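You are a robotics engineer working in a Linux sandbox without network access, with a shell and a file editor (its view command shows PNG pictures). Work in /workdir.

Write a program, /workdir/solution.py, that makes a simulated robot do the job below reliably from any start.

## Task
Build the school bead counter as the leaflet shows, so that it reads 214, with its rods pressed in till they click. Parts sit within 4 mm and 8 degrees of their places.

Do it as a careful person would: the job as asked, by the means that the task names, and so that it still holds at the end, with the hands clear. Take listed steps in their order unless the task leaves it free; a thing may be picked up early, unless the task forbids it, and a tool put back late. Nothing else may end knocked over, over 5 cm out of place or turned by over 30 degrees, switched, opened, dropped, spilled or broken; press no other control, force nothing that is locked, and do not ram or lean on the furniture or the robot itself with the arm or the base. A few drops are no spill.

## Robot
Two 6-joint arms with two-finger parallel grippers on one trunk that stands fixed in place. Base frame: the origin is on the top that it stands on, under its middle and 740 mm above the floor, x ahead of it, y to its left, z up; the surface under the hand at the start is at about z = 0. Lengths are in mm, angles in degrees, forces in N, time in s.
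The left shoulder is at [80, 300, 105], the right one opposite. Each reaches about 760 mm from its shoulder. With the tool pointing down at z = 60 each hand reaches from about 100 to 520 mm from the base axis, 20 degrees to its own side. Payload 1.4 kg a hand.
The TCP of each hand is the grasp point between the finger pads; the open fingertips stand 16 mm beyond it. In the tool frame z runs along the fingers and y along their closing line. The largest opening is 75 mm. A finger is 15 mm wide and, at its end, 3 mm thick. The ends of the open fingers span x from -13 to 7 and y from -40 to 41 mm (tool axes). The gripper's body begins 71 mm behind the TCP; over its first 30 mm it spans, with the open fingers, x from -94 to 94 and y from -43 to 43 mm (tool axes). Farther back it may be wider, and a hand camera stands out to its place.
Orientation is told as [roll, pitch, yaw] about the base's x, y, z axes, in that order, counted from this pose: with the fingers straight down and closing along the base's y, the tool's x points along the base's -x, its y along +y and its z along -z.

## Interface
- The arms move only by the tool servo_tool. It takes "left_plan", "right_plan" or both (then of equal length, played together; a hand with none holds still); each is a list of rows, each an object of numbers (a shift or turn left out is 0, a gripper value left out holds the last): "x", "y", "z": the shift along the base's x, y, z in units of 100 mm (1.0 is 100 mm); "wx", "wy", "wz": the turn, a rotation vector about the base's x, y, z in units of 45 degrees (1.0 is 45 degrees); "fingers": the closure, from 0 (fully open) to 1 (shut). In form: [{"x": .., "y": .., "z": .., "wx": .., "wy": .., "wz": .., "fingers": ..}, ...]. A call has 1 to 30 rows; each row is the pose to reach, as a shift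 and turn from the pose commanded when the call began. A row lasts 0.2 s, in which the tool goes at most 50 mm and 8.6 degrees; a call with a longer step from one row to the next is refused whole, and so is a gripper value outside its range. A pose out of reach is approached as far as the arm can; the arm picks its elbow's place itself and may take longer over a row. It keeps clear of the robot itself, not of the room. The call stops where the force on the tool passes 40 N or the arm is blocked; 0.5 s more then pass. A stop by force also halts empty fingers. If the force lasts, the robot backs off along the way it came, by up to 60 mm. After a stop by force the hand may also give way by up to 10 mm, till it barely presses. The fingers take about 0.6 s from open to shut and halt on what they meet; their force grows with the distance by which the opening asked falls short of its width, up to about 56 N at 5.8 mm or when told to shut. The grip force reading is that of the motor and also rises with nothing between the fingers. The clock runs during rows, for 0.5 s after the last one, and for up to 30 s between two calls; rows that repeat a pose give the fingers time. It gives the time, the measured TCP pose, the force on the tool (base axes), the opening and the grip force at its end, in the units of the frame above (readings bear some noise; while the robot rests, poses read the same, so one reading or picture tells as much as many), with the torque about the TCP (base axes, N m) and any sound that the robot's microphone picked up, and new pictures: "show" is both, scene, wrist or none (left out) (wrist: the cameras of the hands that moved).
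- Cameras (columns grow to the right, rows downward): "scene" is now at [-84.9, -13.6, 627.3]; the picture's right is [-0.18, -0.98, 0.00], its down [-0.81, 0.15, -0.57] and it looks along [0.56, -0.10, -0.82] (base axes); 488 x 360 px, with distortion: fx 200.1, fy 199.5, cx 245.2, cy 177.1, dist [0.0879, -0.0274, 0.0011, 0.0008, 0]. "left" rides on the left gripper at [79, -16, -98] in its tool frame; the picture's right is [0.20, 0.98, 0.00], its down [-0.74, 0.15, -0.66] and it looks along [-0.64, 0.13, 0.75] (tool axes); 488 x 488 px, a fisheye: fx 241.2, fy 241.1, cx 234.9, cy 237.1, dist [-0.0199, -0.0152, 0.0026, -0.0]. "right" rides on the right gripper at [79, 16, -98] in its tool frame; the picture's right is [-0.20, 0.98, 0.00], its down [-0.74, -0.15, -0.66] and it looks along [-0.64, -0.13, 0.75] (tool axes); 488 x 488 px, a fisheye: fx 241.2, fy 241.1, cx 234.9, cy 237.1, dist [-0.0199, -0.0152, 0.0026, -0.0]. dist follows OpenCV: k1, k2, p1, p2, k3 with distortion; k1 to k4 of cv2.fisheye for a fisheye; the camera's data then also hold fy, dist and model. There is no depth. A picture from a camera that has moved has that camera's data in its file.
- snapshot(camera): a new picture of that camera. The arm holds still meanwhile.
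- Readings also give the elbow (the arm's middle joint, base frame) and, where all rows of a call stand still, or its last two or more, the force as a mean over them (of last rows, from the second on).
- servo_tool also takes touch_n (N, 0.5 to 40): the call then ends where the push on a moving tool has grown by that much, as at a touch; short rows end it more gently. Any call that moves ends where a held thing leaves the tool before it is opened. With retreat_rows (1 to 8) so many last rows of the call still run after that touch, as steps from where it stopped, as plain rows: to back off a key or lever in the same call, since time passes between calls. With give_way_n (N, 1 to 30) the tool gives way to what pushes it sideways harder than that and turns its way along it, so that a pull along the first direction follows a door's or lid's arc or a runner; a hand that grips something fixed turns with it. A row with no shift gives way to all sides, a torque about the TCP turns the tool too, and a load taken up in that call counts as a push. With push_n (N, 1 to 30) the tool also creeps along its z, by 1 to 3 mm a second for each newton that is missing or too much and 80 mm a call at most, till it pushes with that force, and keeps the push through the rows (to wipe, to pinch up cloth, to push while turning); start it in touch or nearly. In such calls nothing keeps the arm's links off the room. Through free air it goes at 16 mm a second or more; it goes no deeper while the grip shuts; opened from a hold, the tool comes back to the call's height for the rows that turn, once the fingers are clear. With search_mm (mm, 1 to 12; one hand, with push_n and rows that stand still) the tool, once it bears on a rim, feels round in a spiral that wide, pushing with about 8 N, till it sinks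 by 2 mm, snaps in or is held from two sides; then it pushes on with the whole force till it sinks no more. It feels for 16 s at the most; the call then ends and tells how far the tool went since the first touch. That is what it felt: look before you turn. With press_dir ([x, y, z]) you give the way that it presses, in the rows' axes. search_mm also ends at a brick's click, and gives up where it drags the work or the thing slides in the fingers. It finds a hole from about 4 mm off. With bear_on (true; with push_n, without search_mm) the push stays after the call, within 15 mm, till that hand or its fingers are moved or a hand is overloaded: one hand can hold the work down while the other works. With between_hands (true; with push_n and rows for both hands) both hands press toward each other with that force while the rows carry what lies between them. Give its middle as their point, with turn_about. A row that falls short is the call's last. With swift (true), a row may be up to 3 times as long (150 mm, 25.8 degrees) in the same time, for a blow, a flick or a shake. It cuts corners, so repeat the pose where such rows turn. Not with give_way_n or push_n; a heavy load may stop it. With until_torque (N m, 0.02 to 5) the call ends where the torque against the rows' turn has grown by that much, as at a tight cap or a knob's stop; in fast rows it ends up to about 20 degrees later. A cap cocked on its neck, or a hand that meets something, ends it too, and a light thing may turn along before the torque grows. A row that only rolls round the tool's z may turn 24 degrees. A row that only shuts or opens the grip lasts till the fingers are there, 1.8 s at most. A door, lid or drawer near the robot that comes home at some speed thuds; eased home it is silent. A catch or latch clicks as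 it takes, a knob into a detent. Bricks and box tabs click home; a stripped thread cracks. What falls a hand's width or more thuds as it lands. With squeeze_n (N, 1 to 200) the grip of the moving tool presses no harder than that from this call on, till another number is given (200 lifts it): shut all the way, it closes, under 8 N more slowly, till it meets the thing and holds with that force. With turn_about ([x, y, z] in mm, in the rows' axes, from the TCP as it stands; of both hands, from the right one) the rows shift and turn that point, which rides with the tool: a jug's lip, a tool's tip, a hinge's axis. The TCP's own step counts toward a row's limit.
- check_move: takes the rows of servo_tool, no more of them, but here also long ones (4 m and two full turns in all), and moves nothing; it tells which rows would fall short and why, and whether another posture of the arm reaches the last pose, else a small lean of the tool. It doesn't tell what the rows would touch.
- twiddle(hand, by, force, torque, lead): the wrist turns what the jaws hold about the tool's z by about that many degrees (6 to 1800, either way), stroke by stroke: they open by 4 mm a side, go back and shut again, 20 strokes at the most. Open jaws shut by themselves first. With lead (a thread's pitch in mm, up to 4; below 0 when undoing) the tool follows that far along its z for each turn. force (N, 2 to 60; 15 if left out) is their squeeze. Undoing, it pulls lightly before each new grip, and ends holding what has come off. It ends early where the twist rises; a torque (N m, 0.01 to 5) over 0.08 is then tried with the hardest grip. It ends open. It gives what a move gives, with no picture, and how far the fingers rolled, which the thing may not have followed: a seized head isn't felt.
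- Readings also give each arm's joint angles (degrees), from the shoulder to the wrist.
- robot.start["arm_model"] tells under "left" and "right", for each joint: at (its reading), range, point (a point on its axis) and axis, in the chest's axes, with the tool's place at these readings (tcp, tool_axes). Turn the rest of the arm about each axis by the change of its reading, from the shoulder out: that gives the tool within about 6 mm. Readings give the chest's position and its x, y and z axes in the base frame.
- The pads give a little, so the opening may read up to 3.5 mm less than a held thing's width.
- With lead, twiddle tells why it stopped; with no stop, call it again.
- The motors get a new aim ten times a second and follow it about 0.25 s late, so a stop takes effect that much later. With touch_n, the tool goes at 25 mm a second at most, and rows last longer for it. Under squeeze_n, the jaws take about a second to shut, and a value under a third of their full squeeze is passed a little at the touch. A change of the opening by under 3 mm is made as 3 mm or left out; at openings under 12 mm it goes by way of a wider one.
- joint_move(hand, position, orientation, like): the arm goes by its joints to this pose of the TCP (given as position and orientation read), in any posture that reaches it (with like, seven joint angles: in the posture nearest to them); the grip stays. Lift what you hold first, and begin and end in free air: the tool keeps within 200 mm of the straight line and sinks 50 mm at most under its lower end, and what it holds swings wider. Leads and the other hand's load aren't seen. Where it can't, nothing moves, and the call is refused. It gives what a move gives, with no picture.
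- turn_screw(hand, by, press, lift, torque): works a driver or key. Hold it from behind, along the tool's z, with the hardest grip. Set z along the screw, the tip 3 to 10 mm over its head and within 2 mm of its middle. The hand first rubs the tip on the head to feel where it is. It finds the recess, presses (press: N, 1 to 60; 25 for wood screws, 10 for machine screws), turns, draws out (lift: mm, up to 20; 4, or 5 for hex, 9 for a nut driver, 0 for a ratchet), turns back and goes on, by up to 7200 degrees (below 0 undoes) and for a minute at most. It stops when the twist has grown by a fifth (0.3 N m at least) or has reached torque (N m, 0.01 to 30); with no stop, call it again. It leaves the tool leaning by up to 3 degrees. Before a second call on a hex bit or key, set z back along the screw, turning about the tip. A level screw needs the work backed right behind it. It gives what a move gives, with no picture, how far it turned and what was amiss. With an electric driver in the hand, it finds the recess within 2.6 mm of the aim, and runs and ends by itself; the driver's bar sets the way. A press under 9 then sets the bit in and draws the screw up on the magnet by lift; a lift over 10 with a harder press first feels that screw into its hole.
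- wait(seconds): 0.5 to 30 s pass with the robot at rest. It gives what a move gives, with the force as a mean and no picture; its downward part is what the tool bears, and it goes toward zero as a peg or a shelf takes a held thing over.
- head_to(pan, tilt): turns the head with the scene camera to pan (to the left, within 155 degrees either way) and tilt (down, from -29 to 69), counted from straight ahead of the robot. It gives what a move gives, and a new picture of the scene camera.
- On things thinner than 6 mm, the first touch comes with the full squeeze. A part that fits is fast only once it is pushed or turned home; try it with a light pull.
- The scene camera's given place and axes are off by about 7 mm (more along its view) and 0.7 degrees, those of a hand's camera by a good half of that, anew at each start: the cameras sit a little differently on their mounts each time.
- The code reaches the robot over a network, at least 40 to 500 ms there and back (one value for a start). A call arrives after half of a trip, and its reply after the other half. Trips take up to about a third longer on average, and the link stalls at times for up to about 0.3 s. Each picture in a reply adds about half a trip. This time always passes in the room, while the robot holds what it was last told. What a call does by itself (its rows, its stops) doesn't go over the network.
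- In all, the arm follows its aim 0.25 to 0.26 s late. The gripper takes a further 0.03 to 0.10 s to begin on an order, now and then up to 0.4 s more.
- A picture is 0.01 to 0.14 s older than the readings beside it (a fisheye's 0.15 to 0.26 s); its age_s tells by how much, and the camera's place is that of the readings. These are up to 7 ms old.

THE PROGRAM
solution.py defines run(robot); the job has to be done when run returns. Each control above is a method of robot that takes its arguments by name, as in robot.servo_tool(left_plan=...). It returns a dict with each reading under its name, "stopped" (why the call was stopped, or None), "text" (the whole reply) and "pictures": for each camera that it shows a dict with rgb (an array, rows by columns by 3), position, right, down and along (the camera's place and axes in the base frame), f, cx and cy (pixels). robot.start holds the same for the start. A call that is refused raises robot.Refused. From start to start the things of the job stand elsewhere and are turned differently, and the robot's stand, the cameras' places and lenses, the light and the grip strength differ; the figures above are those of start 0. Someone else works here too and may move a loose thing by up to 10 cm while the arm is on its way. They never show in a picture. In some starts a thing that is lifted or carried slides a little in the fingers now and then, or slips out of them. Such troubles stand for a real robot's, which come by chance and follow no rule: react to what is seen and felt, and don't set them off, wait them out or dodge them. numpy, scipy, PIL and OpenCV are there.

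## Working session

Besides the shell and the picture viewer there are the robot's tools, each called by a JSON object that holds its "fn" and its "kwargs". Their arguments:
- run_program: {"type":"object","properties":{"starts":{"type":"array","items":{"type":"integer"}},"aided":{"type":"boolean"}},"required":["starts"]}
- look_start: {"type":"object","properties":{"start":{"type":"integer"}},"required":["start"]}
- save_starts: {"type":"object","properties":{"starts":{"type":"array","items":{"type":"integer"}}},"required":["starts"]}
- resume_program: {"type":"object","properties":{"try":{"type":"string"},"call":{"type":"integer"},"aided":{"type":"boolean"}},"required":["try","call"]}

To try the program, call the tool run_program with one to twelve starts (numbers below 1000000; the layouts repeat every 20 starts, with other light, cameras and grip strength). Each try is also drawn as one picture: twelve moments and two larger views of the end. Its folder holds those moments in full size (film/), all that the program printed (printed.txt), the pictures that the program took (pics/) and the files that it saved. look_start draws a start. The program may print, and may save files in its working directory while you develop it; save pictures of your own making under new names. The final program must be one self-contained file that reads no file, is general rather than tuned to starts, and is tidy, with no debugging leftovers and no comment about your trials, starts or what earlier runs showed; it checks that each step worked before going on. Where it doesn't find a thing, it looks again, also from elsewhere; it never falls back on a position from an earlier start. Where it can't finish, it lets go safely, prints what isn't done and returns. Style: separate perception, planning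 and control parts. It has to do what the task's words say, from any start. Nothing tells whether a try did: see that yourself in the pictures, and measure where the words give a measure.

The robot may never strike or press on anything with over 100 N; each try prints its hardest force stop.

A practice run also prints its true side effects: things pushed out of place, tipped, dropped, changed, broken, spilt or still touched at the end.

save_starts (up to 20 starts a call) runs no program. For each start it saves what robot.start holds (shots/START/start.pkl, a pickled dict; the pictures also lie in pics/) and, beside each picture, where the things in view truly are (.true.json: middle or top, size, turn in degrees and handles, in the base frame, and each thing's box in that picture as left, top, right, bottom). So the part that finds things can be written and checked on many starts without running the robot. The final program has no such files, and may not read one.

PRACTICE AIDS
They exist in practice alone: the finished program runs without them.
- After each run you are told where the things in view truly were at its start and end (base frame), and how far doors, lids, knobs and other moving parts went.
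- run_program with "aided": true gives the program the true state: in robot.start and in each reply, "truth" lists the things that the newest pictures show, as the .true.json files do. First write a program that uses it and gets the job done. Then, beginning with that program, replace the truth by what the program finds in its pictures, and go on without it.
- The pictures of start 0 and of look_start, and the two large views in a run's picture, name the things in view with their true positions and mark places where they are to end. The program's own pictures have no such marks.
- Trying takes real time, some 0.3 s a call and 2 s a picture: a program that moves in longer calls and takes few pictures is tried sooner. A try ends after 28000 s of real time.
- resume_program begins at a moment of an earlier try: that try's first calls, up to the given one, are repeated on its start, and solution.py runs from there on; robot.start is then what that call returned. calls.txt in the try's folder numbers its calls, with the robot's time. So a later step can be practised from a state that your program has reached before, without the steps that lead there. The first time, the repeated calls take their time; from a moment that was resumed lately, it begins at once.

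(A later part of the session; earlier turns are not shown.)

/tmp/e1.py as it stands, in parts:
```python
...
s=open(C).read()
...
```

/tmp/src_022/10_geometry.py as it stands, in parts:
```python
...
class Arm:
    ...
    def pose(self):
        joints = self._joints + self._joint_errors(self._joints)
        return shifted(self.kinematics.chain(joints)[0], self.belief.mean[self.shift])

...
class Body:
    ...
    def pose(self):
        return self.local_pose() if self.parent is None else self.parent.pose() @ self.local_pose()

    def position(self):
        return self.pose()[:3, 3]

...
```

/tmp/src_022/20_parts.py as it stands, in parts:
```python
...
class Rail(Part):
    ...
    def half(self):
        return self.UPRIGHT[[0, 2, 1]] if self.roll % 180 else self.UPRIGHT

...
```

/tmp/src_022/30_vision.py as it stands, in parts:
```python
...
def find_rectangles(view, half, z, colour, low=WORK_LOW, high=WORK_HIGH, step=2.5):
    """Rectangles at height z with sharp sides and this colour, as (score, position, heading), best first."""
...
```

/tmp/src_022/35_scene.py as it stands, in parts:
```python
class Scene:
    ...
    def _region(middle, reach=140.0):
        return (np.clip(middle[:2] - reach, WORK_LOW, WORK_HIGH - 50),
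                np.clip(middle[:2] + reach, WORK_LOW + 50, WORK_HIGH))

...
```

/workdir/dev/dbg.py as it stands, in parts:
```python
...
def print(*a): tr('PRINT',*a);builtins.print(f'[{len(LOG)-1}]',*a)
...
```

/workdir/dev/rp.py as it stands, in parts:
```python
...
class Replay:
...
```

View /workdir/view/a.png

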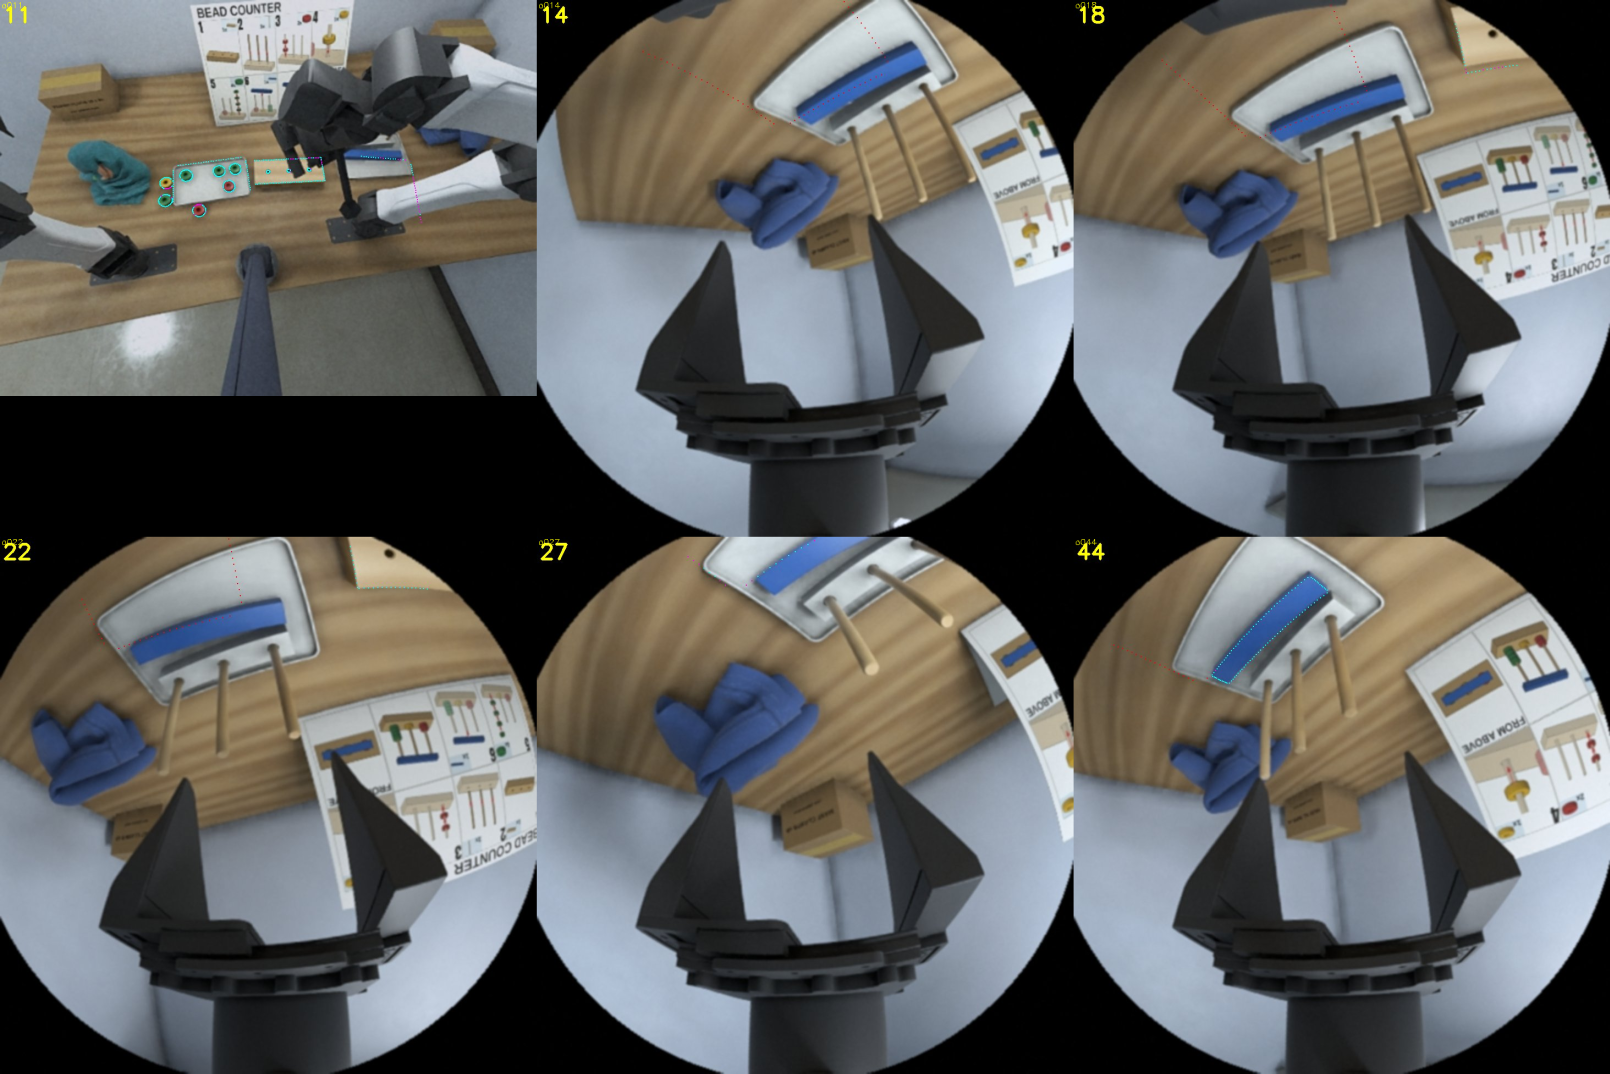

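```bash
cd /workdir/dev && cat L.py; cat > /tmp/t1.py <<'E'
import sys;sys.path.insert(0,'/workdir/dev')
from rp import *
rp=Replay('023_start111')
for name,i,args,r in rp:
    if name in('first_overview','note_hems'):
        print(name,i,[(s.pose[:3,3].round() if hasattr(s,'pose') and not callable(s.pose) else vars(s),s.half) for s in (rp.sc.heaps if name[0]=='f' else rp.sc.hems)])
    if name=='observe' and i in (14,18,22):
        sc=rp.sc;p=sc.rod_tray
        print(i,[(round(s,2),pt.round(),h) for s,pt,h in find_rectangles(rp.view,p.half,2*p.half[2],'white',*sc._region(p.position()),3.0)[:4]])
    if i>23: break
E
python3 /tmp/t1.py; cd ..; cat src/50_control.py
```

```text
import glob,json,sys,pickle,time,os
for _f in sorted(glob.glob('/workdir/src/*.py')): exec(compile(open(_f).read(),_f,'exec'))
from mont import mont
np.set_printoptions(precision=2,suppress=True,linewidth=200)
def loadlog(n): return pickle.load(open(glob.glob(f'/workdir/runs/{n:03d}_*/log.pkl')[0],'rb'))
def start(i): return pickle.load(open(f'/workdir/shots/{i}/start.pkl','rb'))
def truth(i): return json.load(open(f'/workdir/shots/{i}/pics/000_scene.true.json'))['things']
def rpose(rep,h):
    r,p,y=rep[h+'_orientation'];return frame(rep[h+'_position'],rotation(EZ*y)@rotation(EY*p)@rotation(EX*r)@TOOL_DOWN)
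def overlay(view,parts,solids=lambda p:((),()),sc=1,gain=110):
    im=np.clip(view.image[...,::-1]*gain*[.75,1,1.16],0,255).astype(np.uint8)
    im=cv2.resize(im,None,fx=sc,fy=sc,interpolation=cv2.INTER_CUBIC)
    for p in parts:
        o=Outline(view,p,*solids(p))
        if len(o.local)==0: continue
        pl,me=o.edges(3.);good=((np.abs(pl)<1)&(me>.25)).any(1)
        for u,g in zip(o.start,good):
            x,y=np.round((u+.5)*sc-.5).astype(int)
            if 0<=x<im.shape[1] and 0<=y<im.shape[0]: im[y:y+1+(sc>1),x:x+1+(sc>1)]=(255,255,0) if g else (255,0,255)
    return im
first_overview 0 [(array([ 310., -685.,    0.]), array([ 47.9,  47.9, 125. ])), (array([ 340., -715.,    0.]), array([ 43.,  43., 125.])), (array([270., 325.,   0.]), array([ 35.4,  35.4, 125. ])), (array([ 305., -645.,    0.]), array([ 33. ,  33. , 117.8])), (array([ 270., -680.,    0.]), array([ 32.1,  32.1, 114.6])), (array([395., 425.,   0.]), array([ 30.1,  30.1, 107.4])), (array([310., 320.,   0.]), array([ 28.8,  28.8, 102.7])), (array([ 360., -755.,    0.]), array([26.7, 26.7, 95.5])), (array([ 350., -675.,    0.]), array([24.4, 24.4, 87.2])), (array([260., 365.,   0.]), array([22.5, 22.5, 80.4])), (array([ 290., -720.,    0.]), array([22.5, 22.5, 80.4])), (array([ 295., -605.,    0.]), array([22.5, 22.5, 80.4])), (array([365., 365.,   0.]), array([22.5, 22.5, 80.4]))]
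note_hems 6 [(array([280., 335.,   0.]), array([52.5, 52.5, 25. ])), (array([310., 330.,   0.]), array([47.1, 47.1, 25. ])), (array([405., 450.,   0.]), array([45.9, 45.9, 25. ])), (array([270., 375.,   0.]), array([42.3, 42.3, 25. ])), (array([ 275., -705.,    0.]), array([41.1, 41.1, 25. ])), (array([ 290., -730.,    0.]), array([39., 39., 25.])), (array([340., 345.,   0.]), array([34.9, 34.9, 25. ])), (array([ 310., -750.,    0.]), array([34.2, 34.2, 25. ])), (array([405., 410.,   0.]), array([34.2, 34.2, 25. ])), (array([420., 475.,   0.]), array([33.4, 33.4, 25. ])), (array([255., 320.,   0.]), array([32.2, 32.2, 25. ])), (array([375., 370.,   0.]), array([32.2, 32.2, 25. ])), (array([255., 350.,   0.]), array([28.6, 28.6, 25. ])), (array([295., 305.,   0.]), array([28., 28., 25.])), (array([425., 430.,   0.]), array([28., 28., 25.])), (array([295., 360.,   0.]), array([27.4, 27.4, 25. ])), (array([ 335., -770.,    0.]), array([27.4, 27.4, 25. ])), (array([375., 450.,   0.]), array([25.9, 25.9, 25. ])), (array([ 245., -695.,    0.]), array([23.9, 23.9, 25. ])), (array([285., 400.,   0.]), array([23.9, 23.9, 25. ])), (array([330., 310.,   0.]), array([23.2, 23.2, 25. ])), (array([ 275., -355.,    0.]), array([21.2, 21.2, 25. ])), (array([ 350., -795.,    0.]), array([21.2, 21.2, 25. ])), (array([ 290., -680.,    0.]), array([19.1, 19.1, 25. ])), (array([255., 400.,   0.]), array([18.5, 18.5, 25. ])), (array([390., 475.,   0.]), array([18.5, 18.5, 25. ]))]
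14 [(np.float64(0.65), array([ 258., -376.,   13.]), np.float64(87.0)), (np.float64(0.28), array([ 180., -361.,   13.]), np.float64(78.0)), (np.float64(0.28), array([ 293., -446.,   13.]), np.float64(27.0))]
18 [(np.float64(0.76), array([ 257., -376.,   13.]), np.float64(87.0)), (np.float64(0.36), array([ 178., -374.,   13.]), np.float64(90.0)), (np.float64(0.26), array([ 282., -474.,   13.]), np.float64(120.0))]
22 [(np.float64(0.76), array([ 272., -378.,   13.]), np.float64(84.0)), (np.float64(0.3), array([ 181., -369.,   13.]), np.float64(81.0)), (np.float64(0.27), array([ 279., -464.,   13.]), np.float64(165.0)), (np.float64(0.23), array([ 278., -297.,   13.]), np.float64(18.0))]


# ======================================================================================
# Control
# ======================================================================================

class Setback(Exception):
    """A step didn't work, and may be tried again."""


def reading_of(reply, side):
    roll, pitch, yaw = reply[side + "_orientation"]
    return frame(reply[side + "_position"], rotation(EZ * yaw) @ rotation(EY * pitch) @ rotation(EX * roll) @ TOOL_DOWN)


def rows_between(start, poses):
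    """The rows of a plan that leads from start through the poses."""
    rows, last = [], np.zeros(3)
    for pose in poses:
        turn = turn_of(pose[:3, :3] @ start[:3, :3].T)
        last = min(turn, turn - 360 * unit(turn), key=lambda option: np.linalg.norm(option - last))
        change = np.r_[(pose[:3, 3] - start[:3, 3]) / 100, last / 45]
        rows.append(dict(zip(("x", "y", "z", "wx", "wy", "wz"), change.tolist())))
    return rows


class Hand:
    """Moves one arm to true poses, and keeps its model in step with the readings.

    aim is the reading that was last asked for. In free air it is set to the present reading before
    each move, which takes out sag; in touch it is kept, so that the strain of the soft arm is known.
    """
    MOUNT_SIGMA = [3.3, 2.5, 3.3, 0.4, 0.4, 0.4]
    STIFFNESS = np.array([1.5, 1.5, 1.45, 0.4, 0.4, 0.4])
    MOST_ROWS = 22
    MOST_LAG = 24.0
    MOST_STRAIN = 16.0

    def __init__(self, robot, belief, side):
        start = robot.start
        self.robot, self.side = robot, side
        self.aim = reading_of(start, side)
        self.arm = Arm(belief, side, np.add(start["chest position"], start["arm_model"][side]["point"][0]), self.aim)
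        self.arm.opening = start[side + "_grip_width"]
        self.mount = inverse(self.aim) @ picture_pose(start["pictures"][side])
        self.camera = Camera(belief, self.mount, self.MOUNT_SIGMA, self.arm)
        self.fingers = Fingers(belief, self.arm)
        fit_parts(View(start["pictures"][side], self.camera, self.fingers), [self.fingers])
        self.sounds, self.leaning = "", False

    def view(self):
        picture = self.robot.snapshot(camera=self.side)["pictures"][self.side]
        self.arm.moved_to(picture_pose(picture) @ inverse(self.mount))
        return View(picture, self.camera, self.fingers)

    def clears_robot(self, readings):
        """Whether the arm could go through these readings without meeting the robot itself."""
        reply = self.robot.check_move(**{self.side + "_plan": rows_between(self.arm.reading, readings)})
        return "would meet" not in reply["text"]

    def _play(self, readings, stride=38.0, opening=None):
        """Asks for these readings in turn, in rows no longer than stride."""
        steps = []
        for a, b in zip([self.aim] + readings, readings):
            distance, angle = gap_between(a, b)
            count = int(max(1, np.ceil(distance / stride), np.ceil(angle / 7.5)))
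            steps += [between(a, b, (i + 1) / count) for i in range(count)]
        grip = {} if opening is None else {"fingers": 1 - opening / WIDEST}
        for first in range(0, len(steps), self.MOST_ROWS):
            batch = steps[first:first + self.MOST_ROWS]
            rows = [{**row, **grip} for row in rows_between(self.aim, batch)]
            reply = self.robot.servo_tool(**{self.side + "_plan": rows})
            self.arm.moved_to(reading_of(reply, self.side))
            self.arm.opening = reply[self.side + "_grip_width"]
            self.sounds += reply.get("heard") or ""
            self.leaning = "leant on" in reply["text"]
            self.aim = self.arm.reading if reply["stopped"] or "out of reach" in reply["text"] else batch[-1]
            if reply["stopped"]:
                raise Setback(f"the {self.side} arm was stopped: {reply['stopped']}")

    def follow(self, poses, stride=38.0, opening=None):
        """Goes through free air."""
        self.aim = self.arm.reading
        self._play([self.arm.reading_for(pose) for pose in poses], stride, opening)
        if gap_between(poses[-1], self.arm.pose())[0] > self.MOST_LAG:
            raise Setback(f"the {self.side} arm is held up")

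    def settle(self, pose, tolerance, point=(0, 0, 0)):
        """Goes through free air till a point of the tool's frame is within tolerance of its place, or nearly."""
        strain = np.zeros(3)
        for tries_left in range(7, -1, -1):
            now = self.arm.pose()
            miss, angle = apply(pose, point) - apply(now, point), gap_between(now, pose)[1]
            excess = np.linalg.norm(miss * [1, 1, 0.6]) - tolerance
            if (excess < 0 and angle < 1.0) or (excess < 2.5 and not tries_left):
                self.aim = self.arm.reading
                return
            self.follow([pose if angle > 0.6 else shifted(now, miss)], 12.0)
            strain += self.aim[:3, 3] - self.arm.reading[:3, 3]
            if self.leaning or np.linalg.norm(strain) > self.MOST_STRAIN:
                break
        self.aim = shifted(self.arm.reading, strain)
        raise Setback(f"the {self.side} hand doesn't get to its place")

    def push(self, pose, stride, force=0.0):
        """Goes on in touch; with force, asks each joint for as much more as it yields when pressing down so hard."""
        joints = self.arm.joints_for(pose)
        tool, points, axes = self.arm.kinematics.chain(joints)
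        torques = np.sum(axes * np.cross(tool[:3, 3] - points, -force * EZ), 1) / 1000
        self._play([self.arm.kinematics.chain(joints + torques / self.STIFFNESS)[0]] * 2, stride)

    def relax(self):
        """Takes back the strain of a push."""
        self._play([self.arm.reading] * 2, 10.0)

    def set_fingers(self, opening):
        self._play([self.aim], opening=opening)

    def spans(self, part):
        """Whether the fingers stand as far apart as the part is wide."""
        return -4.0 < self.arm.opening - 2 * part.half[1] < 0.3


class Worker:
    """The skills of the two hands: looking, travelling, picking up and mating."""
    HEAD_SIGMA = [8.0, 8.0, 8.0, 0.9, 0.9, 0.9]
    NUDGES = [(0, 0), (0, 0), (2, 0), (-2, 0), (0, 2), (0, -2), (4, 0), (-4, 0)]
    LEEWAYS = (10.0, 3.0)
    MOST_CHECKS = 100

    def __init__(self, robot):
        self.robot, belief = robot, Belief()
        self.hands = [Hand(robot, belief, side) for side in ("right", "left")]
        self.head = Camera(belief, picture_pose(robot.start["pictures"]["scene"]), self.HEAD_SIGMA)
        self.scene = Scene(belief)
        self.planner = Planner(self.scene, [hand.arm for hand in self.hands])
        self.busy, self.goal, self.mated = self.hands[0], None, None

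    # ---- Travelling

    def engage(self, arm):
        """Returns the hand of this arm, once the other one has made way."""
        if arm is not self.busy.arm:
            self.park(self.busy)
            self.busy = next(hand for hand in self.hands if hand.arm is arm)
        return self.busy

    def rise(self, hand):
        column = self.planner.column(hand.arm, hand.arm.pose())
        if column[-1][2, 3] > column[0][2, 3] + 6:
            hand.follow(column[1:])

    def travel(self, hand, pose, short=0.0, opening=None):
        """Goes up, across at cruising height, and down to short above a pose."""
        self.engage(hand.arm)
        self.rise(hand)
        self.check_load(hand)
        self.goal, column = pose, self.planner.column(hand.arm, pose)
        legs = self.planner.cruise(hand.arm, hand.arm.pose(), column[-1])
        if legs is None:
            raise Setback(f"the {hand.side} arm has no clear way")
        hand.follow([step for leg in legs for step in leg + leg[-1:]], 45.0, opening)
        descent = [step for step in column[-2::-1] if step[2, 3] >= pose[2, 3] + short]
        if descent:
            hand.follow(descent)

    def park(self, hand):
        self.busy = hand
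        if gap_between(hand.arm.pose(), self.planner.home(hand.arm))[0] > 30:
            self.travel(hand, self.planner.home(hand.arm))

    def first_in_reach(self, options, leeways=LEEWAYS):
        """The best of these grips or stances that keeps clear of the robot itself by one of the leeways, or None."""
        options = sorted(options, key=lambda option: -option.score)[:self.MOST_CHECKS]
        for leeway, option in itertools.product(leeways, options):
            hand = self.engage(option.arm)
            if hand.clears_robot(self.planner.trial_route(option.arm, option.pose(-option.depth), leeway)):
                return option
        return None

    def recover(self):
        """After a setback, frees the working hand, draws it up round the robot's body, and finds what has fallen.

        A part that is in its seat is let go rather than pulled at.
        """
        hand = self.busy
        if self.goal is not None:
            self.planner.failed_at.append((hand.arm, self.goal))
        self.goal = None
        if self.mated:
            self.let_go(hand, self.mated)
        hand.relax()
        self._has_lost_load(hand)
        for column in self.planner.ways_up(hand.arm):
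            if hand.clears_robot([hand.arm.reading_for(pose) for pose in column]):
                hand.follow(column)
                break
        for part in self.scene.parts:
            if part.fell:
                self.need(part)

    def heard(self, sound):
        return any(sound in hand.sounds for hand in self.hands)

    # ---- Looking

    def head_view(self):
        return View(self.robot.snapshot(camera="scene")["pictures"]["scene"], self.head)

    def _has_lost_load(self, hand):
        part = hand.arm.load
        if part is None or hand.spans(part):
            return False
        self.scene.dropped(part)
        return True

    def check_load(self, hand):
        part = hand.arm.load
        if self._has_lost_load(hand):
            raise Setback(f"the {part.name} has slipped out of the fingers")

    def look(self, hand, *wanted, around=None):
        """Takes a picture with a hand's camera; returns whether it confirms all the wanted parts."""
        self.check_load(hand)
        confirmed = self.scene.observe(hand.view(), wanted, around)
        return all(part in confirmed for part in wanted)

    def go_to_lookout(self, hands, target, facing=None):
        """Brings the one of these hands that has the best view over a target; returns it, or None."""
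        options = [(score + 3 * (hand is self.busy), hand, pose)
                   for hand in hands for score, pose in self.planner.lookouts(hand.arm, target, facing)]
        if not options:
            return None
        _, hand, pose = max(options, key=lambda option: option[0])
        self.travel(hand, pose)
        self.planner.looked_from.append((hand.arm, pose))
        return hand

    def inspect(self, part, target, facing=None):
        """Looks for a part around a target, from a lookout that hasn't been used yet if possible."""
        hand = self.go_to_lookout(self.hands, target, facing)
        return hand is not None and self.look(hand, part, around=target)

    def locate(self, part):
        """Searches for a lost part: with the head's camera, at its last place, and then all over the table."""
        self.scene.overview(self.head_view())
        near = part.position() if part.known else self.busy.arm.pose()[:3, 3]
        last_places = [near, near - 90 * EX] if part.known else []
        return any(self.inspect(part, target) for target in last_places + self.planner.search_points(near))

    def need(self, part):
        """Finds a part if it is lost; a long one that has fallen is also looked at broadside, to learn how it lies."""
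        if part.lost and self.locate(part) and part.fell and part.spine.any() and part.parent is None:
            side = unit(np.cross(part.pose()[:3, :3] @ part.spine, EZ))
            self.inspect(part, part.position(), -np.sign(side[0]) * side)
        if part.lost:
            raise Setback(f"the {part.name} isn't to be found")

    def confirm(self, part):
        """Whether a part shows where it has just been left, from here or else from other sides."""
        return self.look(self.busy, part) or any(self.inspect(part, part.position()) for _ in range(3))

    def calibrate(self, hand, target):
        """Lets a hand's camera learn from the base and the beads how its arm truly stands."""
        for _ in range(3):
            view = self.go_to_lookout([hand], target) and hand.view()
            if view and self.scene.calibrate(view):
                self.scene.observe(view)
                return
        raise Setback(f"the {hand.side} camera doesn't recognise the parts")

    def _still_holds(self, hand, anchor, option, planned):
        """Looks at the part that a grip or stance refers to; returns whether that is still about as planned."""
        self.look(hand, anchor)
        if anchor.lost:
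            raise Setback(f"the {anchor.name} isn't where it was")
        distance, angle = gap_between(planned, option.pose())
        return distance < 15 and angle < 5

    # ---- Picking up and putting down

    def _choose_grip(self, parts, seat):
        """A grip that brings one of the parts to the seat, or else a grip or drag that takes it to a better place."""
        if all(part.root().lost for part in parts):
            self.need(parts[0].root())
        parts = sorted((part for part in parts if not part.root().lost),
                       key=lambda part: (part.lost, np.linalg.norm(part.position() - seat.pose()[:3, 3])))
        offers = (lambda part: self.planner.grips(part, [seat]),
                  lambda part: self.planner.grips(part, self.planner.relay_places(part, seat)),
                  self.planner.drags)
        for leeway, offer, part in itertools.product(self.LEEWAYS, offers, parts):
            grip = self.first_in_reach(offer(part), [leeway])
            if grip:
                return grip
        for part in parts:
            part.root().lost = True
        raise Setback(f"there is no way to grip the {parts[0].name}")

    def _reach_for(self, grip):
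        """Brings the fingers to a part in steps, looking before each; returns the hand."""
        hand, part, planned = self.engage(grip.arm), grip.part, grip.pose()
        self.travel(hand, planned, 60.0 if isinstance(part, Rod) else 45.0, grip.opening)
        for gap, tolerance in ((18.0, 2.0), (0.0, 1.0)):
            if not self._still_holds(hand, part.root(), grip, planned):
                raise Setback(f"the {part.name} lies otherwise than planned")
            hand.settle(grip.pose(gap), tolerance)
        return hand

    def pick(self, grip):
        hand, part = self._reach_for(grip), grip.part
        hand.set_fingers(0.0)
        if not hand.spans(part):
            hand.set_fingers(grip.opening)
            self.scene.dropped(part)
            raise Setback(f"the fingers have missed the {part.name}")
        self.scene.grasped(hand.arm, part)

    def drag(self, drag):
        hand, bead, start = self._reach_for(drag), drag.part, drag.pose(-drag.PRESS)
        for share in np.linspace(0, 1, int(np.linalg.norm(drag.way) / 20) + 2):
            hand.push(shifted(start, share * drag.way), 5.0, 2.0)
        hand.relax()
        self.scene.set_down(bead, bead.position() + drag.way)
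        self.rise(hand)
        self.confirm(bead)

    def let_go(self, hand, seat):
        """Opens the fingers on a part that is at its seat, and draws the hand up."""
        hand.relax()
        hand.set_fingers(hand.arm.load.OPENINGS[-1])
        self.scene.released(hand.arm, seat)
        self.mated = None
        if seat.retreat:
            hand.follow([hand.arm.pose() @ frame(-seat.retreat * EZ)], 10.0)
        self.rise(hand)

    def put_down(self, hand, places):
        """Leaves the held part at the first of these resting places that it can be brought to."""
        part = hand.arm.load
        stances = (self.first_in_reach(self.planner.stances(hand.arm, place)) for place in places)
        stance = next(filter(None, stances), None)
        if stance is None:
            raise Setback(f"there is no way to put the {part.name} down")
        self.travel(hand, stance.pose(), 35.0)
        if stance.depth:
            self.mate(hand, stance)
        else:
            self.look(hand)
            with contextlib.suppress(Setback):
                hand.settle(stance.pose(3.0), 1.5)
        hand.push(stance.pose(-stance.depth - 2.0), 3.0)
        self.let_go(hand, stance.seat)
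        if not part.lost:
            self.look(hand, part)

    def unload(self, hand):
        if hand.arm.load:
            self.put_down(hand, self.planner.resting_places(hand.arm.load))

    def take(self, parts, seat):
        """Gets one of the parts into a hand; returns that hand."""
        for _ in range(4):
            for hand in self.hands:
                if hand.arm.load in parts:
                    return hand
            grip = self._choose_grip(parts, seat)
            (self.drag if isinstance(grip, Drag) else self.pick)(grip)
        raise Setback(f"the {parts[0].name} can't be got at")

    def bring(self, parts, seat):
        """Brings one of the parts high over the seat, changing the grip on the way if need be; returns the stance."""
        for _ in range(5):
            hand = self.take(parts, seat)
            stance = self.first_in_reach(self.planner.stances(hand.arm, seat))
            if stance is None:
                self.put_down(hand, self.planner.relay_places(hand.arm.load, seat))
                continue
            planned = stance.pose()
            self.travel(hand, planned, CRUISE)
            if self._still_holds(hand, self.scene.base, stance, planned):
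                return stance
        raise Setback(f"there is no way to bring the {parts[0].name} to its place")

    # ---- Mating

    def _line_up(self, hand, stance, planned):
        """Comes down in steps till a picture shows the part just over its seat."""
        for gap in (18.0, 5.0, 5.0, 5.0):
            hand.settle(stance.pose(gap), 2.0 if gap > 5 else 1.5, stance.end())
            if not self._still_holds(hand, stance.seat.body.root(), stance, planned):
                raise Setback(f"the {stance.part.name} or its seat has shifted")
            if gap_between(hand.arm.pose(), stance.pose(5.0))[0] < 3.5:
                break

    def mate(self, hand, stance):
        """Starts the held part into its seat, and feels that it goes in."""
        part, seat, planned = stance.part, stance.seat, stance.pose()
        for nudge in self.NUDGES:
            self._line_up(hand, stance, planned)
            nudge = rotation(EZ * bearing(-stance.pose()[:3, 0])) @ [*nudge, 0.0]
            hand.settle(shifted(stance.pose(3.0), nudge), 0.6, stance.end())
            hand.push(shifted(stance.pose(-part.PROBE), nudge), 4.0)
            self.check_load(hand)
            if -seat.gap(part) > part.ENTERED:
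                self.scene.entered(part, seat)
                self.mated = seat
                return
            self.scene.missed(part, seat)
            hand.push(shifted(stance.pose(8.0), nudge), 6.0)
        raise Setback(f"the {part.name} doesn't go in")

    def regrip(self, rod, seat):
        """Grips a rod that stands loose in its seat; returns the stance that the hand then has."""
        hand = self.take([rod], seat)
        self.mated = seat
        return Stance(hand.arm, seat, flat_frame(np.zeros(3), rod.heading() - bearing(seat.pose()[:3, 0])), 0.0)

    def press(self, hand, stance):
        """Pushes the held rod home, harder each time till it clicks; easing off in between lets it straighten."""
        for force in (17.0, 25.0, 33.0):
            with contextlib.suppress(Setback):
                hand.push(stance.pose(-stance.depth), 6.0, force)
            if not self.heard("snap"):
                hand.relax()
            if self.heard("snap"):
                return
```

```bash
cd /workdir && cat src/40_planning.py; grep -n -c check_move runs/022_start100/calls.txt; sed -n '118,150p' runs/022_start100/calls.txt | cut -c1-200
```

```text
# ======================================================================================
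# Planning
# ======================================================================================

CRUISE = 205.0
LEAST_MARGIN = 2.5


def spheres_along(start, end, radius, spacing):
    """Rows of x, y, z and radius."""
    count = int(np.ceil(np.linalg.norm(np.subtract(end, start)) / spacing)) + 1
    return np.c_[np.linspace(start, end, count), np.full(count, float(radius))]


def moved_spheres(pose, spheres):
    return np.c_[apply(pose, spheres[:, :3]), spheres[:, 3]]


@functools.lru_cache(maxsize=None)
def gripper_spheres(side, opening):
    """Spheres that cover the fingers, their rack, the motors and the camera, in the tool's frame."""
    spheres = []
    for z, radius in ((14.3, 1.7), (9, 2.2), (3, 2.8), (-4, 3.4), (-13, 4.5), (-25, 7), (-40, 10), (-55, 12.5)):
        back = -7 - 0.92 * (16 - z)
        for y in (opening / 2 + radius, -opening / 2 - radius):
            spheres.append(spheres_along([5 - radius, y, z], [back + radius, y, z], radius, 2 * radius + 2))
    spheres += [spheres_along([-81, y, -69], [-8, y, -69], 13, 20) for y in (-30, -10, 10, 30)]
    spheres.append(spheres_along([-44, 0, -115], [-44, 0, -170], 40, 30))
    spheres.append(spheres_along([10, 0, -120], [70, 0, -120], 15, 15))
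    spheres.append([[-95, 0, -172, 44], [86, 18 if side == "right" else -18, -112, 30]])
    return np.vstack(spheres)


def link_spheres(arm, pose):
    """Spheres that cover the upper arm, the forearm and the wrist."""
    points = arm.kinematics.chain(arm.kinematics.joints(pose))[1]
    return np.vstack([spheres_along(points[i], points[i + 1], radius, 35)[1:]
                      for i, radius in ((1, 36), (2, 45), (3, 45))])


def part_spheres(part):
    """Spheres that about cover a part, in its own frame."""
    return spheres_along(-part.spine, part.spine, part.half[1], 2 * part.half[1])


def clearance(spheres, solids, enough=30.0):
    """The least gap between spheres and solids, but no more than enough."""
    centres, radii = spheres[:, :3], spheres[:, 3]
    low, high = (centres - radii[:, None]).min(0), (centres + radii[:, None]).max(0)
    for solid in solids:
        middle = solid.pose[:3, 3]
        if np.linalg.norm(np.clip(middle, low, high) - middle) < np.linalg.norm(solid.half) + enough:
            enough = min(enough, (solid.distance(centres) - radii).min())
    return enough


def hold_at(lean, point, tool_point):
    """The pose in the tool's frame of a level part that has its point at tool_point."""
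    axes = attitude(0, lean).T
    return frame(tool_point - axes @ point, axes)


def low_hold(lean, point, floor_gap):
    """The hold with the fingertips over this point of a part's underside, floor_gap above it."""
    x = np.clip(lean / 10 - 1, -4, 2)
    sink = max((corner - x) * np.sin(np.radians(lean)) for corner in (-7, 5))
    return hold_at(lean, point + (floor_gap + sink) * EZ, np.array([x, 0.0, 16.0]))


def ways_to_hold(part, at):
    """The holds that suit a part at this pose, each with its merit."""
    if isinstance(part, Rod):
        from_above = [(hold_at(lean, (75 - depth) * EZ, -2 * EX), -0.5 * abs(lean - 12) - 0.2 * (depth - 30))
                      for lean in (9, 13, 17, 21, 25) for depth in (30, 42)]
        from_aside = [(hold_at(lean, (75 - depth) * EZ + sink * EX, [-7, 0, 16]),
                       sink - 0.15 * lean - 0.05 * abs(depth - 30))
                      for lean in (50, 57, 64, 72, 80) for depth in (20, 45, 70) for sink in (3.7, 7.0)]
        return from_above + from_aside if at[2, 2] < 0.98 else from_above
    if isinstance(part, Bead):
        return [(low_hold(lean, -part.half[2] * EZ, 2.5), -0.2 * abs(lean - 22))
                for lean in (-40, -25, -10, 5, 15, 20, 25, 30, 35, 40)]
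    return [(low_hold(lean, np.array([x, 0.0, -part.half[2]]), 5.0), -0.08 * abs(lean - 18) - 0.07 * abs(x))
            for lean in (-35, -28, -20, -12, 0, 12, 20, 28, 35) for x in (0, -25, 25, -50, 50)]


def symmetries(part):
    """The turns that leave a part as it is."""
    return [flat_frame(np.zeros(3), spin) for spin in range(0, 360, 15 if part.is_round else 180)]


class Seat:
    """Where a part is to go: at a pose in a body's frame it just touches, and from there it sinks by depth."""
    retreat = 0.0

    def __init__(self, body, local, depth=0.0, hole=None):
        self.body, self.local, self.depth, self.hole = body, local, depth, hole

    def pose(self, gap=0.0):
        return self.body.pose() @ self.local @ frame(gap * EZ)

    def gap(self, part):
        return apply(inverse(self.pose()), part.position())[2]

    def turns(self, part):
        """The ways in which a part may be turned at the seat, each with its cost."""
        return [(spin, 0.0) for spin in symmetries(part)]

    def rods(self):
        """The rods that a part touches on its way in."""
        return [self.body] if isinstance(self.body, Rod) else []


class RailSeat(Seat):
    """The rail's seat on the tops of the three rods, wherever these lean."""

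    def __init__(self, base):
        super().__init__(base, None, Rail.SOCKET_DEPTH, 1)

    def pose(self, gap=0.0):
        tops = np.array([apply(rod.pose(), Rod.half[2] * EZ) for rod in self.rods()])
        return flat_frame(tops.mean(0) + (Rail.UPRIGHT[2] + gap) * EZ, bearing(tops[2] - tops[0]))

    def turns(self, rail):
        underside = -rail.half[2] * EZ
        return [(frame(underside, rotation(EX * tilt)) @ frame(-underside) @ spin, abs(tilt))
                for spin in symmetries(rail) for tilt in (0, -3, 3, -6, 6) if not rail.roll]

    def rods(self):
        return self.body.rods


class TippingSeat(Seat):
    """Where an overturned rail is let go just over the table, so far tipped that it rolls toward its sockets."""
    retreat = 30.0

    def turns(self, rail):
        angle = bearing(rail.half[:0:-1]) + 15
        tips = [rotation(EX * sign * angle) for sign in (1, -1) if sign * rail.roll != 90]
        return [(spin @ frame((np.abs(tip[2]) @ rail.half - rail.half[2] + 9) * EZ, tip), 0.0)
                for spin in symmetries(rail) for tip in tips]


class Grip:
    """A way to pick a part up; it follows the part as more is learnt about its place."""
    depth = 0.0

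    def __init__(self, arm, part, tool, opening, score):
        self.arm, self.part, self.tool, self.opening, self.score = arm, part, tool, opening, score

    def pose(self, gap=0.0):
        return shifted(self.part.pose() @ self.tool, gap * EZ)


class Drag(Grip):
    """A way to draw a bead along the table: the shut fingertips start just over its hole and go PRESS deeper."""
    TIP = np.array(list(itertools.product((-7.0, 5.0), (-3.2, 3.2), (16.0,))))
    PRESS = 7.0

    def __init__(self, arm, bead, axes, way):
        heights = self.TIP @ axes[2]
        corner = self.TIP[heights < heights.min() + 1.5].mean(0)
        pose = frame(bead.position() + (bead.half[2] + 2.0) * EZ - axes @ corner, axes)
        super().__init__(arm, bead, inverse(bead.pose()) @ pose, 0, 0.0)
        self.way = way


class Stance:
    """A way to bring a held part to a seat; it follows both the seat and the part's place in the fingers."""

    def __init__(self, arm, seat, turn, score):
        self.arm, self.part, self.seat, self.depth, self.turn, self.score = arm, arm.load, seat, seat.depth, turn, score

    def pose(self, gap=0.0):
        return self.seat.pose(gap) @ self.turn @ inverse(self.part.local_pose())

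    def end(self):
        """The middle of the part's underside, in the tool's frame."""
        return apply(inverse(self.arm.pose()), self.part.underside())


class Planner:
    """Offers grips, stances, lookouts and routes; it shuns poses like those that failed or have been looked from."""
    POLE = Solid(frame([5.0, 0.0, 0.0]), [50.0, 50.0, 700.0], True)
    TABLE = Solid(frame(-50 * EZ), [900.0, 900.0, 50.0])
    EYE = np.array([79.0, 0.0, -98.0])
    LEAST_GAP = -1.0

    def __init__(self, scene, arms):
        self.scene, self.arms = scene, arms
        self.feet = {arm: [Solid(frame(arm.foot + z * EZ), [radius, radius, 50.0], True)
                           for z, radius in ((0, 40), (100, 55))] for arm in arms}
        self.fixtures = sum(self.feet.values(), [self.POLE])
        self.generator = np.random.default_rng(1)
        self.failed_at, self.looked_from = [], []

    @staticmethod
    def _dislike(arm, pose, history):
        gaps = [gap_between(pose, other) for owner, other in history if owner is arm]
        return sum(8 * max(0.0, 1 - distance / 80 - angle / 40) for distance, angle in gaps)

    def _room(self, arm, pose, opening, solids):
        """How far the gripper keeps from the robot, and the links from the robot and the solids."""
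        gripper = moved_spheres(pose, gripper_spheres(arm.side, opening))
        foreign = [solid for solid in self.fixtures if solid not in self.feet[arm]]
        return min(clearance(gripper, self.fixtures), clearance(link_spheres(arm, pose), foreign + solids))

    # ---- Grips and stances

    def _rate(self, arm, part, pose, rise, opening, solids):
        """How good a pose is for gripping or releasing a part at the foot of a way up; -inf where it won't do."""
        margin = arm.margin(pose)
        if margin >= LEAST_MARGIN:
            margin = min(margin, arm.margin(shifted(pose, rise * EZ)))
        if margin < LEAST_MARGIN:
            return -np.inf
        spheres = moved_spheres(pose, gripper_spheres(arm.side, opening))
        if np.min(spheres[:, 2] - spheres[:, 3]) < self.scene.floor(pose[:3, 3]):
            return -np.inf
        closing = [moved_spheres(pose, gripper_spheres(arm.side, width))
                   for width in np.arange(2 * part.half[1], opening, 6)]
        swept = np.vstack([spheres + [0, 0, height, 0] for height in (0, 4, 10, 20, 35, 55, 80, 110)] + closing)
        gap = clearance(swept[swept[:, 2] < CRUISE], solids, 10.0)
        room = self._room(arm, pose, opening, solids) if gap >= self.LEAST_GAP else 0.0
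        dislike = self._dislike(arm, pose, self.failed_at)
        if room < 8 or dislike > 20:
            return -np.inf
        twist = np.abs(arm.kinematics.joints(pose)[4:]).sum()
        return min(margin, 9) + gap + 3 * min(gap - 3, 0) + room / 4 - twist / 18 - dislike

    def _turns(self, arm, part, hold, seat):
        """Yields the score and the turn of each way to bring a part, so held, to a seat."""
        solids, deepest = self.scene.obstacles(part), seat.pose(-seat.depth)
        for turn, cost in seat.turns(part):
            score = self._rate(arm, part, deepest @ turn @ inverse(hold), seat.depth + 7, part.OPENINGS[-1], solids)
            if score > -np.inf:
                yield score - cost, turn

    def stances(self, arm, seat):
        """The ways to bring what an arm holds to the seat."""
        turns = self._turns(arm, arm.load, arm.load.local_pose(), seat)
        return [Stance(arm, seat, turn, score) for score, turn in turns]

    def grips(self, part, seats, at=None):
        """Yields the grips on a part (as it lies, or at another pose) that can bring it to one of the seats."""
        at, solids = part.pose() if at is None else at, self.scene.obstacles(part)
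        rise = 38.0 if isinstance(part, Rod) else 20.0
        for arm, (hold, merit) in itertools.product(self.arms, ways_to_hold(part, at)):
            onward = [score for seat in seats for score, _ in self._turns(arm, part, hold, seat)]
            for turn in symmetries(part) if onward else []:
                tool = turn @ inverse(hold)
                score, opening = max((self._rate(arm, part, at @ tool, rise, opening, solids) + 0.6 * opening, opening)
                                     for opening in part.OPENINGS)
                if score > -np.inf:
                    yield Grip(arm, part, tool, opening, score + merit + max(onward) + 3.0 * (arm is self.arms[0]))

    def _ways_out(self, bead):
        """The few best straight ways along which a bead can slide to a roomier place."""
        def room(way):
            spheres = moved_spheres(shifted(bead.pose(), way), part_spheres(bead))
            gaps = clearance(spheres, self.fixtures, 100.0) / 3 + clearance(spheres, solids, 20.0)
            return gaps - np.linalg.norm(way) / 15

        def is_free(way):
            gaps = [clearance(spheres_along(start, start + share * way, bead.half[0], 5.0), solids, 3.0)
                    for share in (0, 1)]
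            return gaps[1] > gaps[0] - 1 and 112 < start[0] + way[0] < 340

        start, solids = bead.position(), self.scene.obstacles(bead) + self.scene.hems
        ways = [length * direction(heading) for length in (25, 50, 75, 100) for heading in range(0, 360, 15)]
        return sorted((way for way in ways if room(way) > room(0 * way) + 3 and is_free(way)), key=room)[:-7:-1]

    def drags(self, part):
        """Yields ways to drag a bead out of a place that is too tight for a grip."""
        solids = self.scene.obstacles(part) + self.scene.hems + [self.TABLE]
        attitudes = [attitude(heading, lean) @ rotation(EZ * roll)
                     for heading in range(0, 360, 20) for lean in (20, 32, 44) for roll in range(0, 360, 30)]
        for rank, way in enumerate(self._ways_out(part) if isinstance(part, Bead) else []):
            for arm, axes in itertools.product(self.arms, attitudes):
                drag = Drag(arm, part, axes, way)
                scores = (self._rate(arm, part, shifted(drag.pose(-4.0), share * way), 20.0, 0, solids)
                          for share in (0, 0.5, 1))
                scores = list(itertools.takewhile(np.isfinite, scores))
                if len(scores) == 3:
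                    drag.score = min(scores) - rank
                    yield drag

    def free_depth(self, stance, most):
        """How far, up to most, a stance can be followed down with the fingers open."""
        spheres = gripper_spheres(stance.arm.side, stance.part.OPENINGS[-1])
        depth, solids = stance.depth, self.scene.obstacles()
        while depth + 5 <= most:
            pose = stance.pose(-depth - 5)
            if clearance(np.vstack([moved_spheres(pose, spheres), link_spheres(stance.arm, pose)]), solids) < 6:
                break
            depth += 5
        return depth

    # ---- Places to put a part down

    def resting_places(self, part):
        """Seats where a part can wait: the holder's free holes for a rod, else roomy spots on a tray or the table."""
        scene = self.scene
        if isinstance(part, Rod):
            return [Seat(scene.holder, frame(scene.holder.mouth(hole) + Rod.half[2] * EZ), Holder.HOLE_DEPTH, hole)
                    for hole in scene.holder.holes_for(part)]
        solids, places = scene.obstacles(part) + scene.hems + self.fixtures, []
        headings = [0] if part.is_round else range(0, 180, 30)
        for x, y, heading in itertools.product(range(120, 341, 20), range(-400, 301, 20), headings):
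            pose = flat_frame([x, y, scene.floor([x, y, 0]) + part.half[2]], heading)
            room = clearance(moved_spheres(pose, part_spheres(part)), solids)
            if room > 10:
                places.append((np.hypot(x - 250, y / 2) - 4 * room, pose))
        seats = []
        for _, pose in sorted(places, key=lambda place: place[0]):
            if all(np.dot(gap_between(pose, seat.local), [1, 1]) > 55 for seat in seats):
                seats.append(Seat(scene.table, pose))
        return seats

    def relay_places(self, part, seat):
        """A few resting places where a part can be gripped anew so that it reaches the seat, or be tipped over."""
        if part.roll:
            return [TippingSeat(place.body, place.local) for place in self.resting_places(part)[:24]]
        handy = (place for place in self.resting_places(part)[:15]
                 if any(self.grips(part, [seat], place.pose(-place.depth))))
        return list(itertools.islice(handy, 4))

    # ---- Places to look from and to rest

    def lookouts(self, arm, target, facing=None):
        """Yields the score and the pose of views of a target, or of its side that faces a given way."""
        azimuth, solids = bearing(target - arm.foot), self.scene.obstacles()
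        for turn, lean, back in itertools.product(range(-60, 61, 15), (20, 27, 34), (-40, 0, 50, 100, 160, 220)):
            position = target - back * direction(azimuth + turn)
            pose = frame([*position[:2], CRUISE + 10], attitude(azimuth + turn, lean))
            if arm.margin(pose) > 5 and self._room(arm, pose, WIDEST, solids) > 25:
                sight = apply(pose, self.EYE) - target
                score = -abs(back - 50) / 30 if facing is None else 7000 * (sight @ facing) / (sight @ sight)
                dislike = self._dislike(arm, pose, self.failed_at + self.looked_from)
                yield score - abs(turn) / 25 - lean / 10 - dislike, pose

    @staticmethod
    def home(arm):
        azimuth = 40 * np.sign(arm.foot[1])
        return frame(arm.foot + 280 * direction(azimuth) + 230 * EZ, attitude(azimuth, 25))

    @staticmethod
    def search_points(near):
        """Points that cover the table, the nearest first."""
        points = [np.array([x, y, 0.0]) for x in (170, 330) for y in range(-520, 400, 170)]
        return sorted(points, key=lambda point: np.linalg.norm(point - near))

    # ---- Routes

    def column(self, arm, pose):
        """Poses from this one up to cruising height, leaning and moving outward as far as wrist and foot need."""
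        def merit(option):
            return min(arm.margin(option), LEAST_MARGIN) + min(self._room(arm, option, WIDEST, []), room) / 3

        out, room = direction(bearing(pose[:3, 3] - arm.foot)), min(self._room(arm, pose, WIDEST, []), 15.0)
        poses, count = [pose], int(np.ceil((CRUISE - pose[2, 3]) / 18))
        for _ in range(count):
            position, axes = poses[-1][:3, 3] + (CRUISE - pose[2, 3]) / count * EZ, poses[-1][:3, :3]
            options = [frame(position + reach * out, rotation(np.cross(out, EZ) * lean) @ axes)
                       for reach in ((0, 10, 20) if len(poses) > 1 else (0,)) for lean in range(8)]
            best = next((option for option in options if merit(option) > LEAST_MARGIN + room / 3 - 0.3), None)
            best = max(options, key=merit) if best is None else best
            if arm.margin(best) < min(1.0, arm.margin(pose)):
                break
            poses.append(best)
        return poses

    @staticmethod
    def leg(arm, start, goal, steps=None):
        """Poses from start to goal along a line that is straight in the joints."""
        a, b = arm.kinematics.joints(start), arm.kinematics.joints(goal)
        steps = steps or int(np.ceil(np.abs(b - a).max() / 4)) + 1
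        return [arm.kinematics.chain(joints)[0] for joints in np.linspace(a, b, steps + 1)]

    def trial_route(self, arm, pose, leeway):
        """Readings along a rough way to a pose, with its last stretch also moved by leeway to each side."""
        column = self.column(arm, pose)
        way = self.leg(arm, self.column(arm, arm.pose())[-1], column[-1], 6) + column[-3:4:-2]
        stretch = [arm.reading_for(step) for step in column[4:2:-1] + [shifted(pose, 18 * EZ), pose]]
        readings = [arm.reading_for(step) for step in way]
        for side, order in ((EX, 1), (EY, -1), (-EX, 1), (-EY, -1)):
            readings += [shifted(step, leeway * side) for step in stretch[::order]]
        readings += [shifted(pose, leeway * side) for side in (EX, EY, -EX, -EY)]
        return [reading for reading in readings if arm.kinematics.margin(arm.kinematics.joints(reading)) > 0.5]

    def ways_up(self, arm):
        """Yields the column over a hand, and then columns that begin with a step away from the arm's foot."""
        pose = arm.pose()
        yield self.column(arm, pose)
        for length, turn in itertools.product((15, 30), (0, 45, -45, 90, -90)):
            yield self.column(arm, shifted(pose, length * direction(bearing(pose[:3, 3] - arm.foot) + turn)))

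    def _spheres(self, arm, pose):
        """Spheres round the gripper and its load, with the tool at this pose."""
        spheres = moved_spheres(pose, gripper_spheres(arm.side, round(arm.opening)))
        if arm.load:
            spheres = np.vstack([spheres, moved_spheres(pose @ arm.load.local_pose(), part_spheres(arm.load))])
        return spheres

    def _vias(self, arm, start, goal):
        """Poses high over the table by way of which a route may go."""
        azimuths = sorted(bearing(pose[:3, 3] - arm.foot) for pose in (start, goal))
        farthest, vias = max(start[0, 3], goal[0, 3], 330.0) + 25, []
        for _ in range(150):
            azimuth, radius, z, lean = self.generator.uniform([azimuths[0] - 20, 150, CRUISE, 18],
                                                              [azimuths[1] + 20, 440, CRUISE + 45, 34])
            pose = frame(arm.foot + radius * direction(azimuth) + z * EZ, attitude(azimuth, lean))
            if pose[0, 3] < farthest and arm.margin(pose) > 5:
                vias.append(pose)
        return vias[:30]

    def cruise(self, arm, start, goal):
        """Legs of poses that lead from one high pose to another, or None."""
        other = next(other for other in self.arms if other is not arm)
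        others = np.vstack([self._spheres(other, other.pose()), link_spheres(other, other.pose())])
        solids = self.scene.obstacles() + [self.POLE] + self.feet[other]
        nodes = [start, goal] + self._vias(arm, start, goal)
        joints = [arm.kinematics.joints(pose) for pose in nodes]
        lowest = min(CRUISE, start[2, 3], goal[2, 3]) - 32

        def room(poses):
            hand = np.vstack([self._spheres(arm, pose) for pose in poses])
            spheres = np.vstack([hand] + [link_spheres(arm, pose) for pose in poses])
            large = spheres[spheres[:, 3] > 12]
            apart = np.linalg.norm(large[:, None, :3] - others[:, :3], axis=2) - large[:, 3:] - others[:, 3]
            return min(clearance(spheres, solids), clearance(hand, self.feet[arm]), apart.min() - 15,
                       min(pose[2, 3] for pose in poses) - lowest)

        def length(path):
            return sum(np.linalg.norm(joints[b] - joints[a]) + 15 for a, b in zip(path, path[1:]))

        leg_room = functools.lru_cache(maxsize=None)(lambda a, b: room(self.leg(arm, nodes[a], nodes[b])))
        paths = [(0, *vias, 1) for count in range(3) for vias in itertools.permutations(range(2, len(nodes)), count)]
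        paths.sort(key=length)
        most = min(room([start]), room([goal]))
        for wanted in (min(22.0, most - 3), min(12.0, most - 8), min(4.0, most - 12)):
            for path in paths:
                if all(leg_room(a, b) > wanted for a, b in zip(path, path[1:])):
                    return [self.leg(arm, nodes[a], nodes[b])[1:] for a, b in zip(path, path[1:])]
        return None
1417
118 175.1 s servo_tool
119 176.0 s servo_tool
120 176.1 s snapshot
121 177.8 s servo_tool
122 178.7 s servo_tool
123 178.9 s snapshot
124 180.6 s servo_tool
125 181.5 s servo_tool
126 182.4 s servo_tool
127 183.2 s servo_tool
128 185.1 s servo_tool
129 187.2 s servo_tool
130 188.3 s servo_tool
131 189.2 s servo_tool
132 191.1 s servo_tool
133 191.3 s snapshot
134 197.7 s servo_tool
135 198.8 s servo_tool
136 199.0 s check_move
137 199.2 s check_move
138 204.4 s servo_tool
139 207.2 s servo_tool
140 209.5 s servo_tool
141 209.7 s snapshot
142 211.6 s servo_tool
143 212.5 s servo_tool
144 213.4 s servo_tool
145 213.6 s snapshot
146 215.5 s servo_tool
147 215.7 s check_move
148 218.6 s servo_tool
149 237.9 s servo_tool
150 240.6 s servo_tool
```

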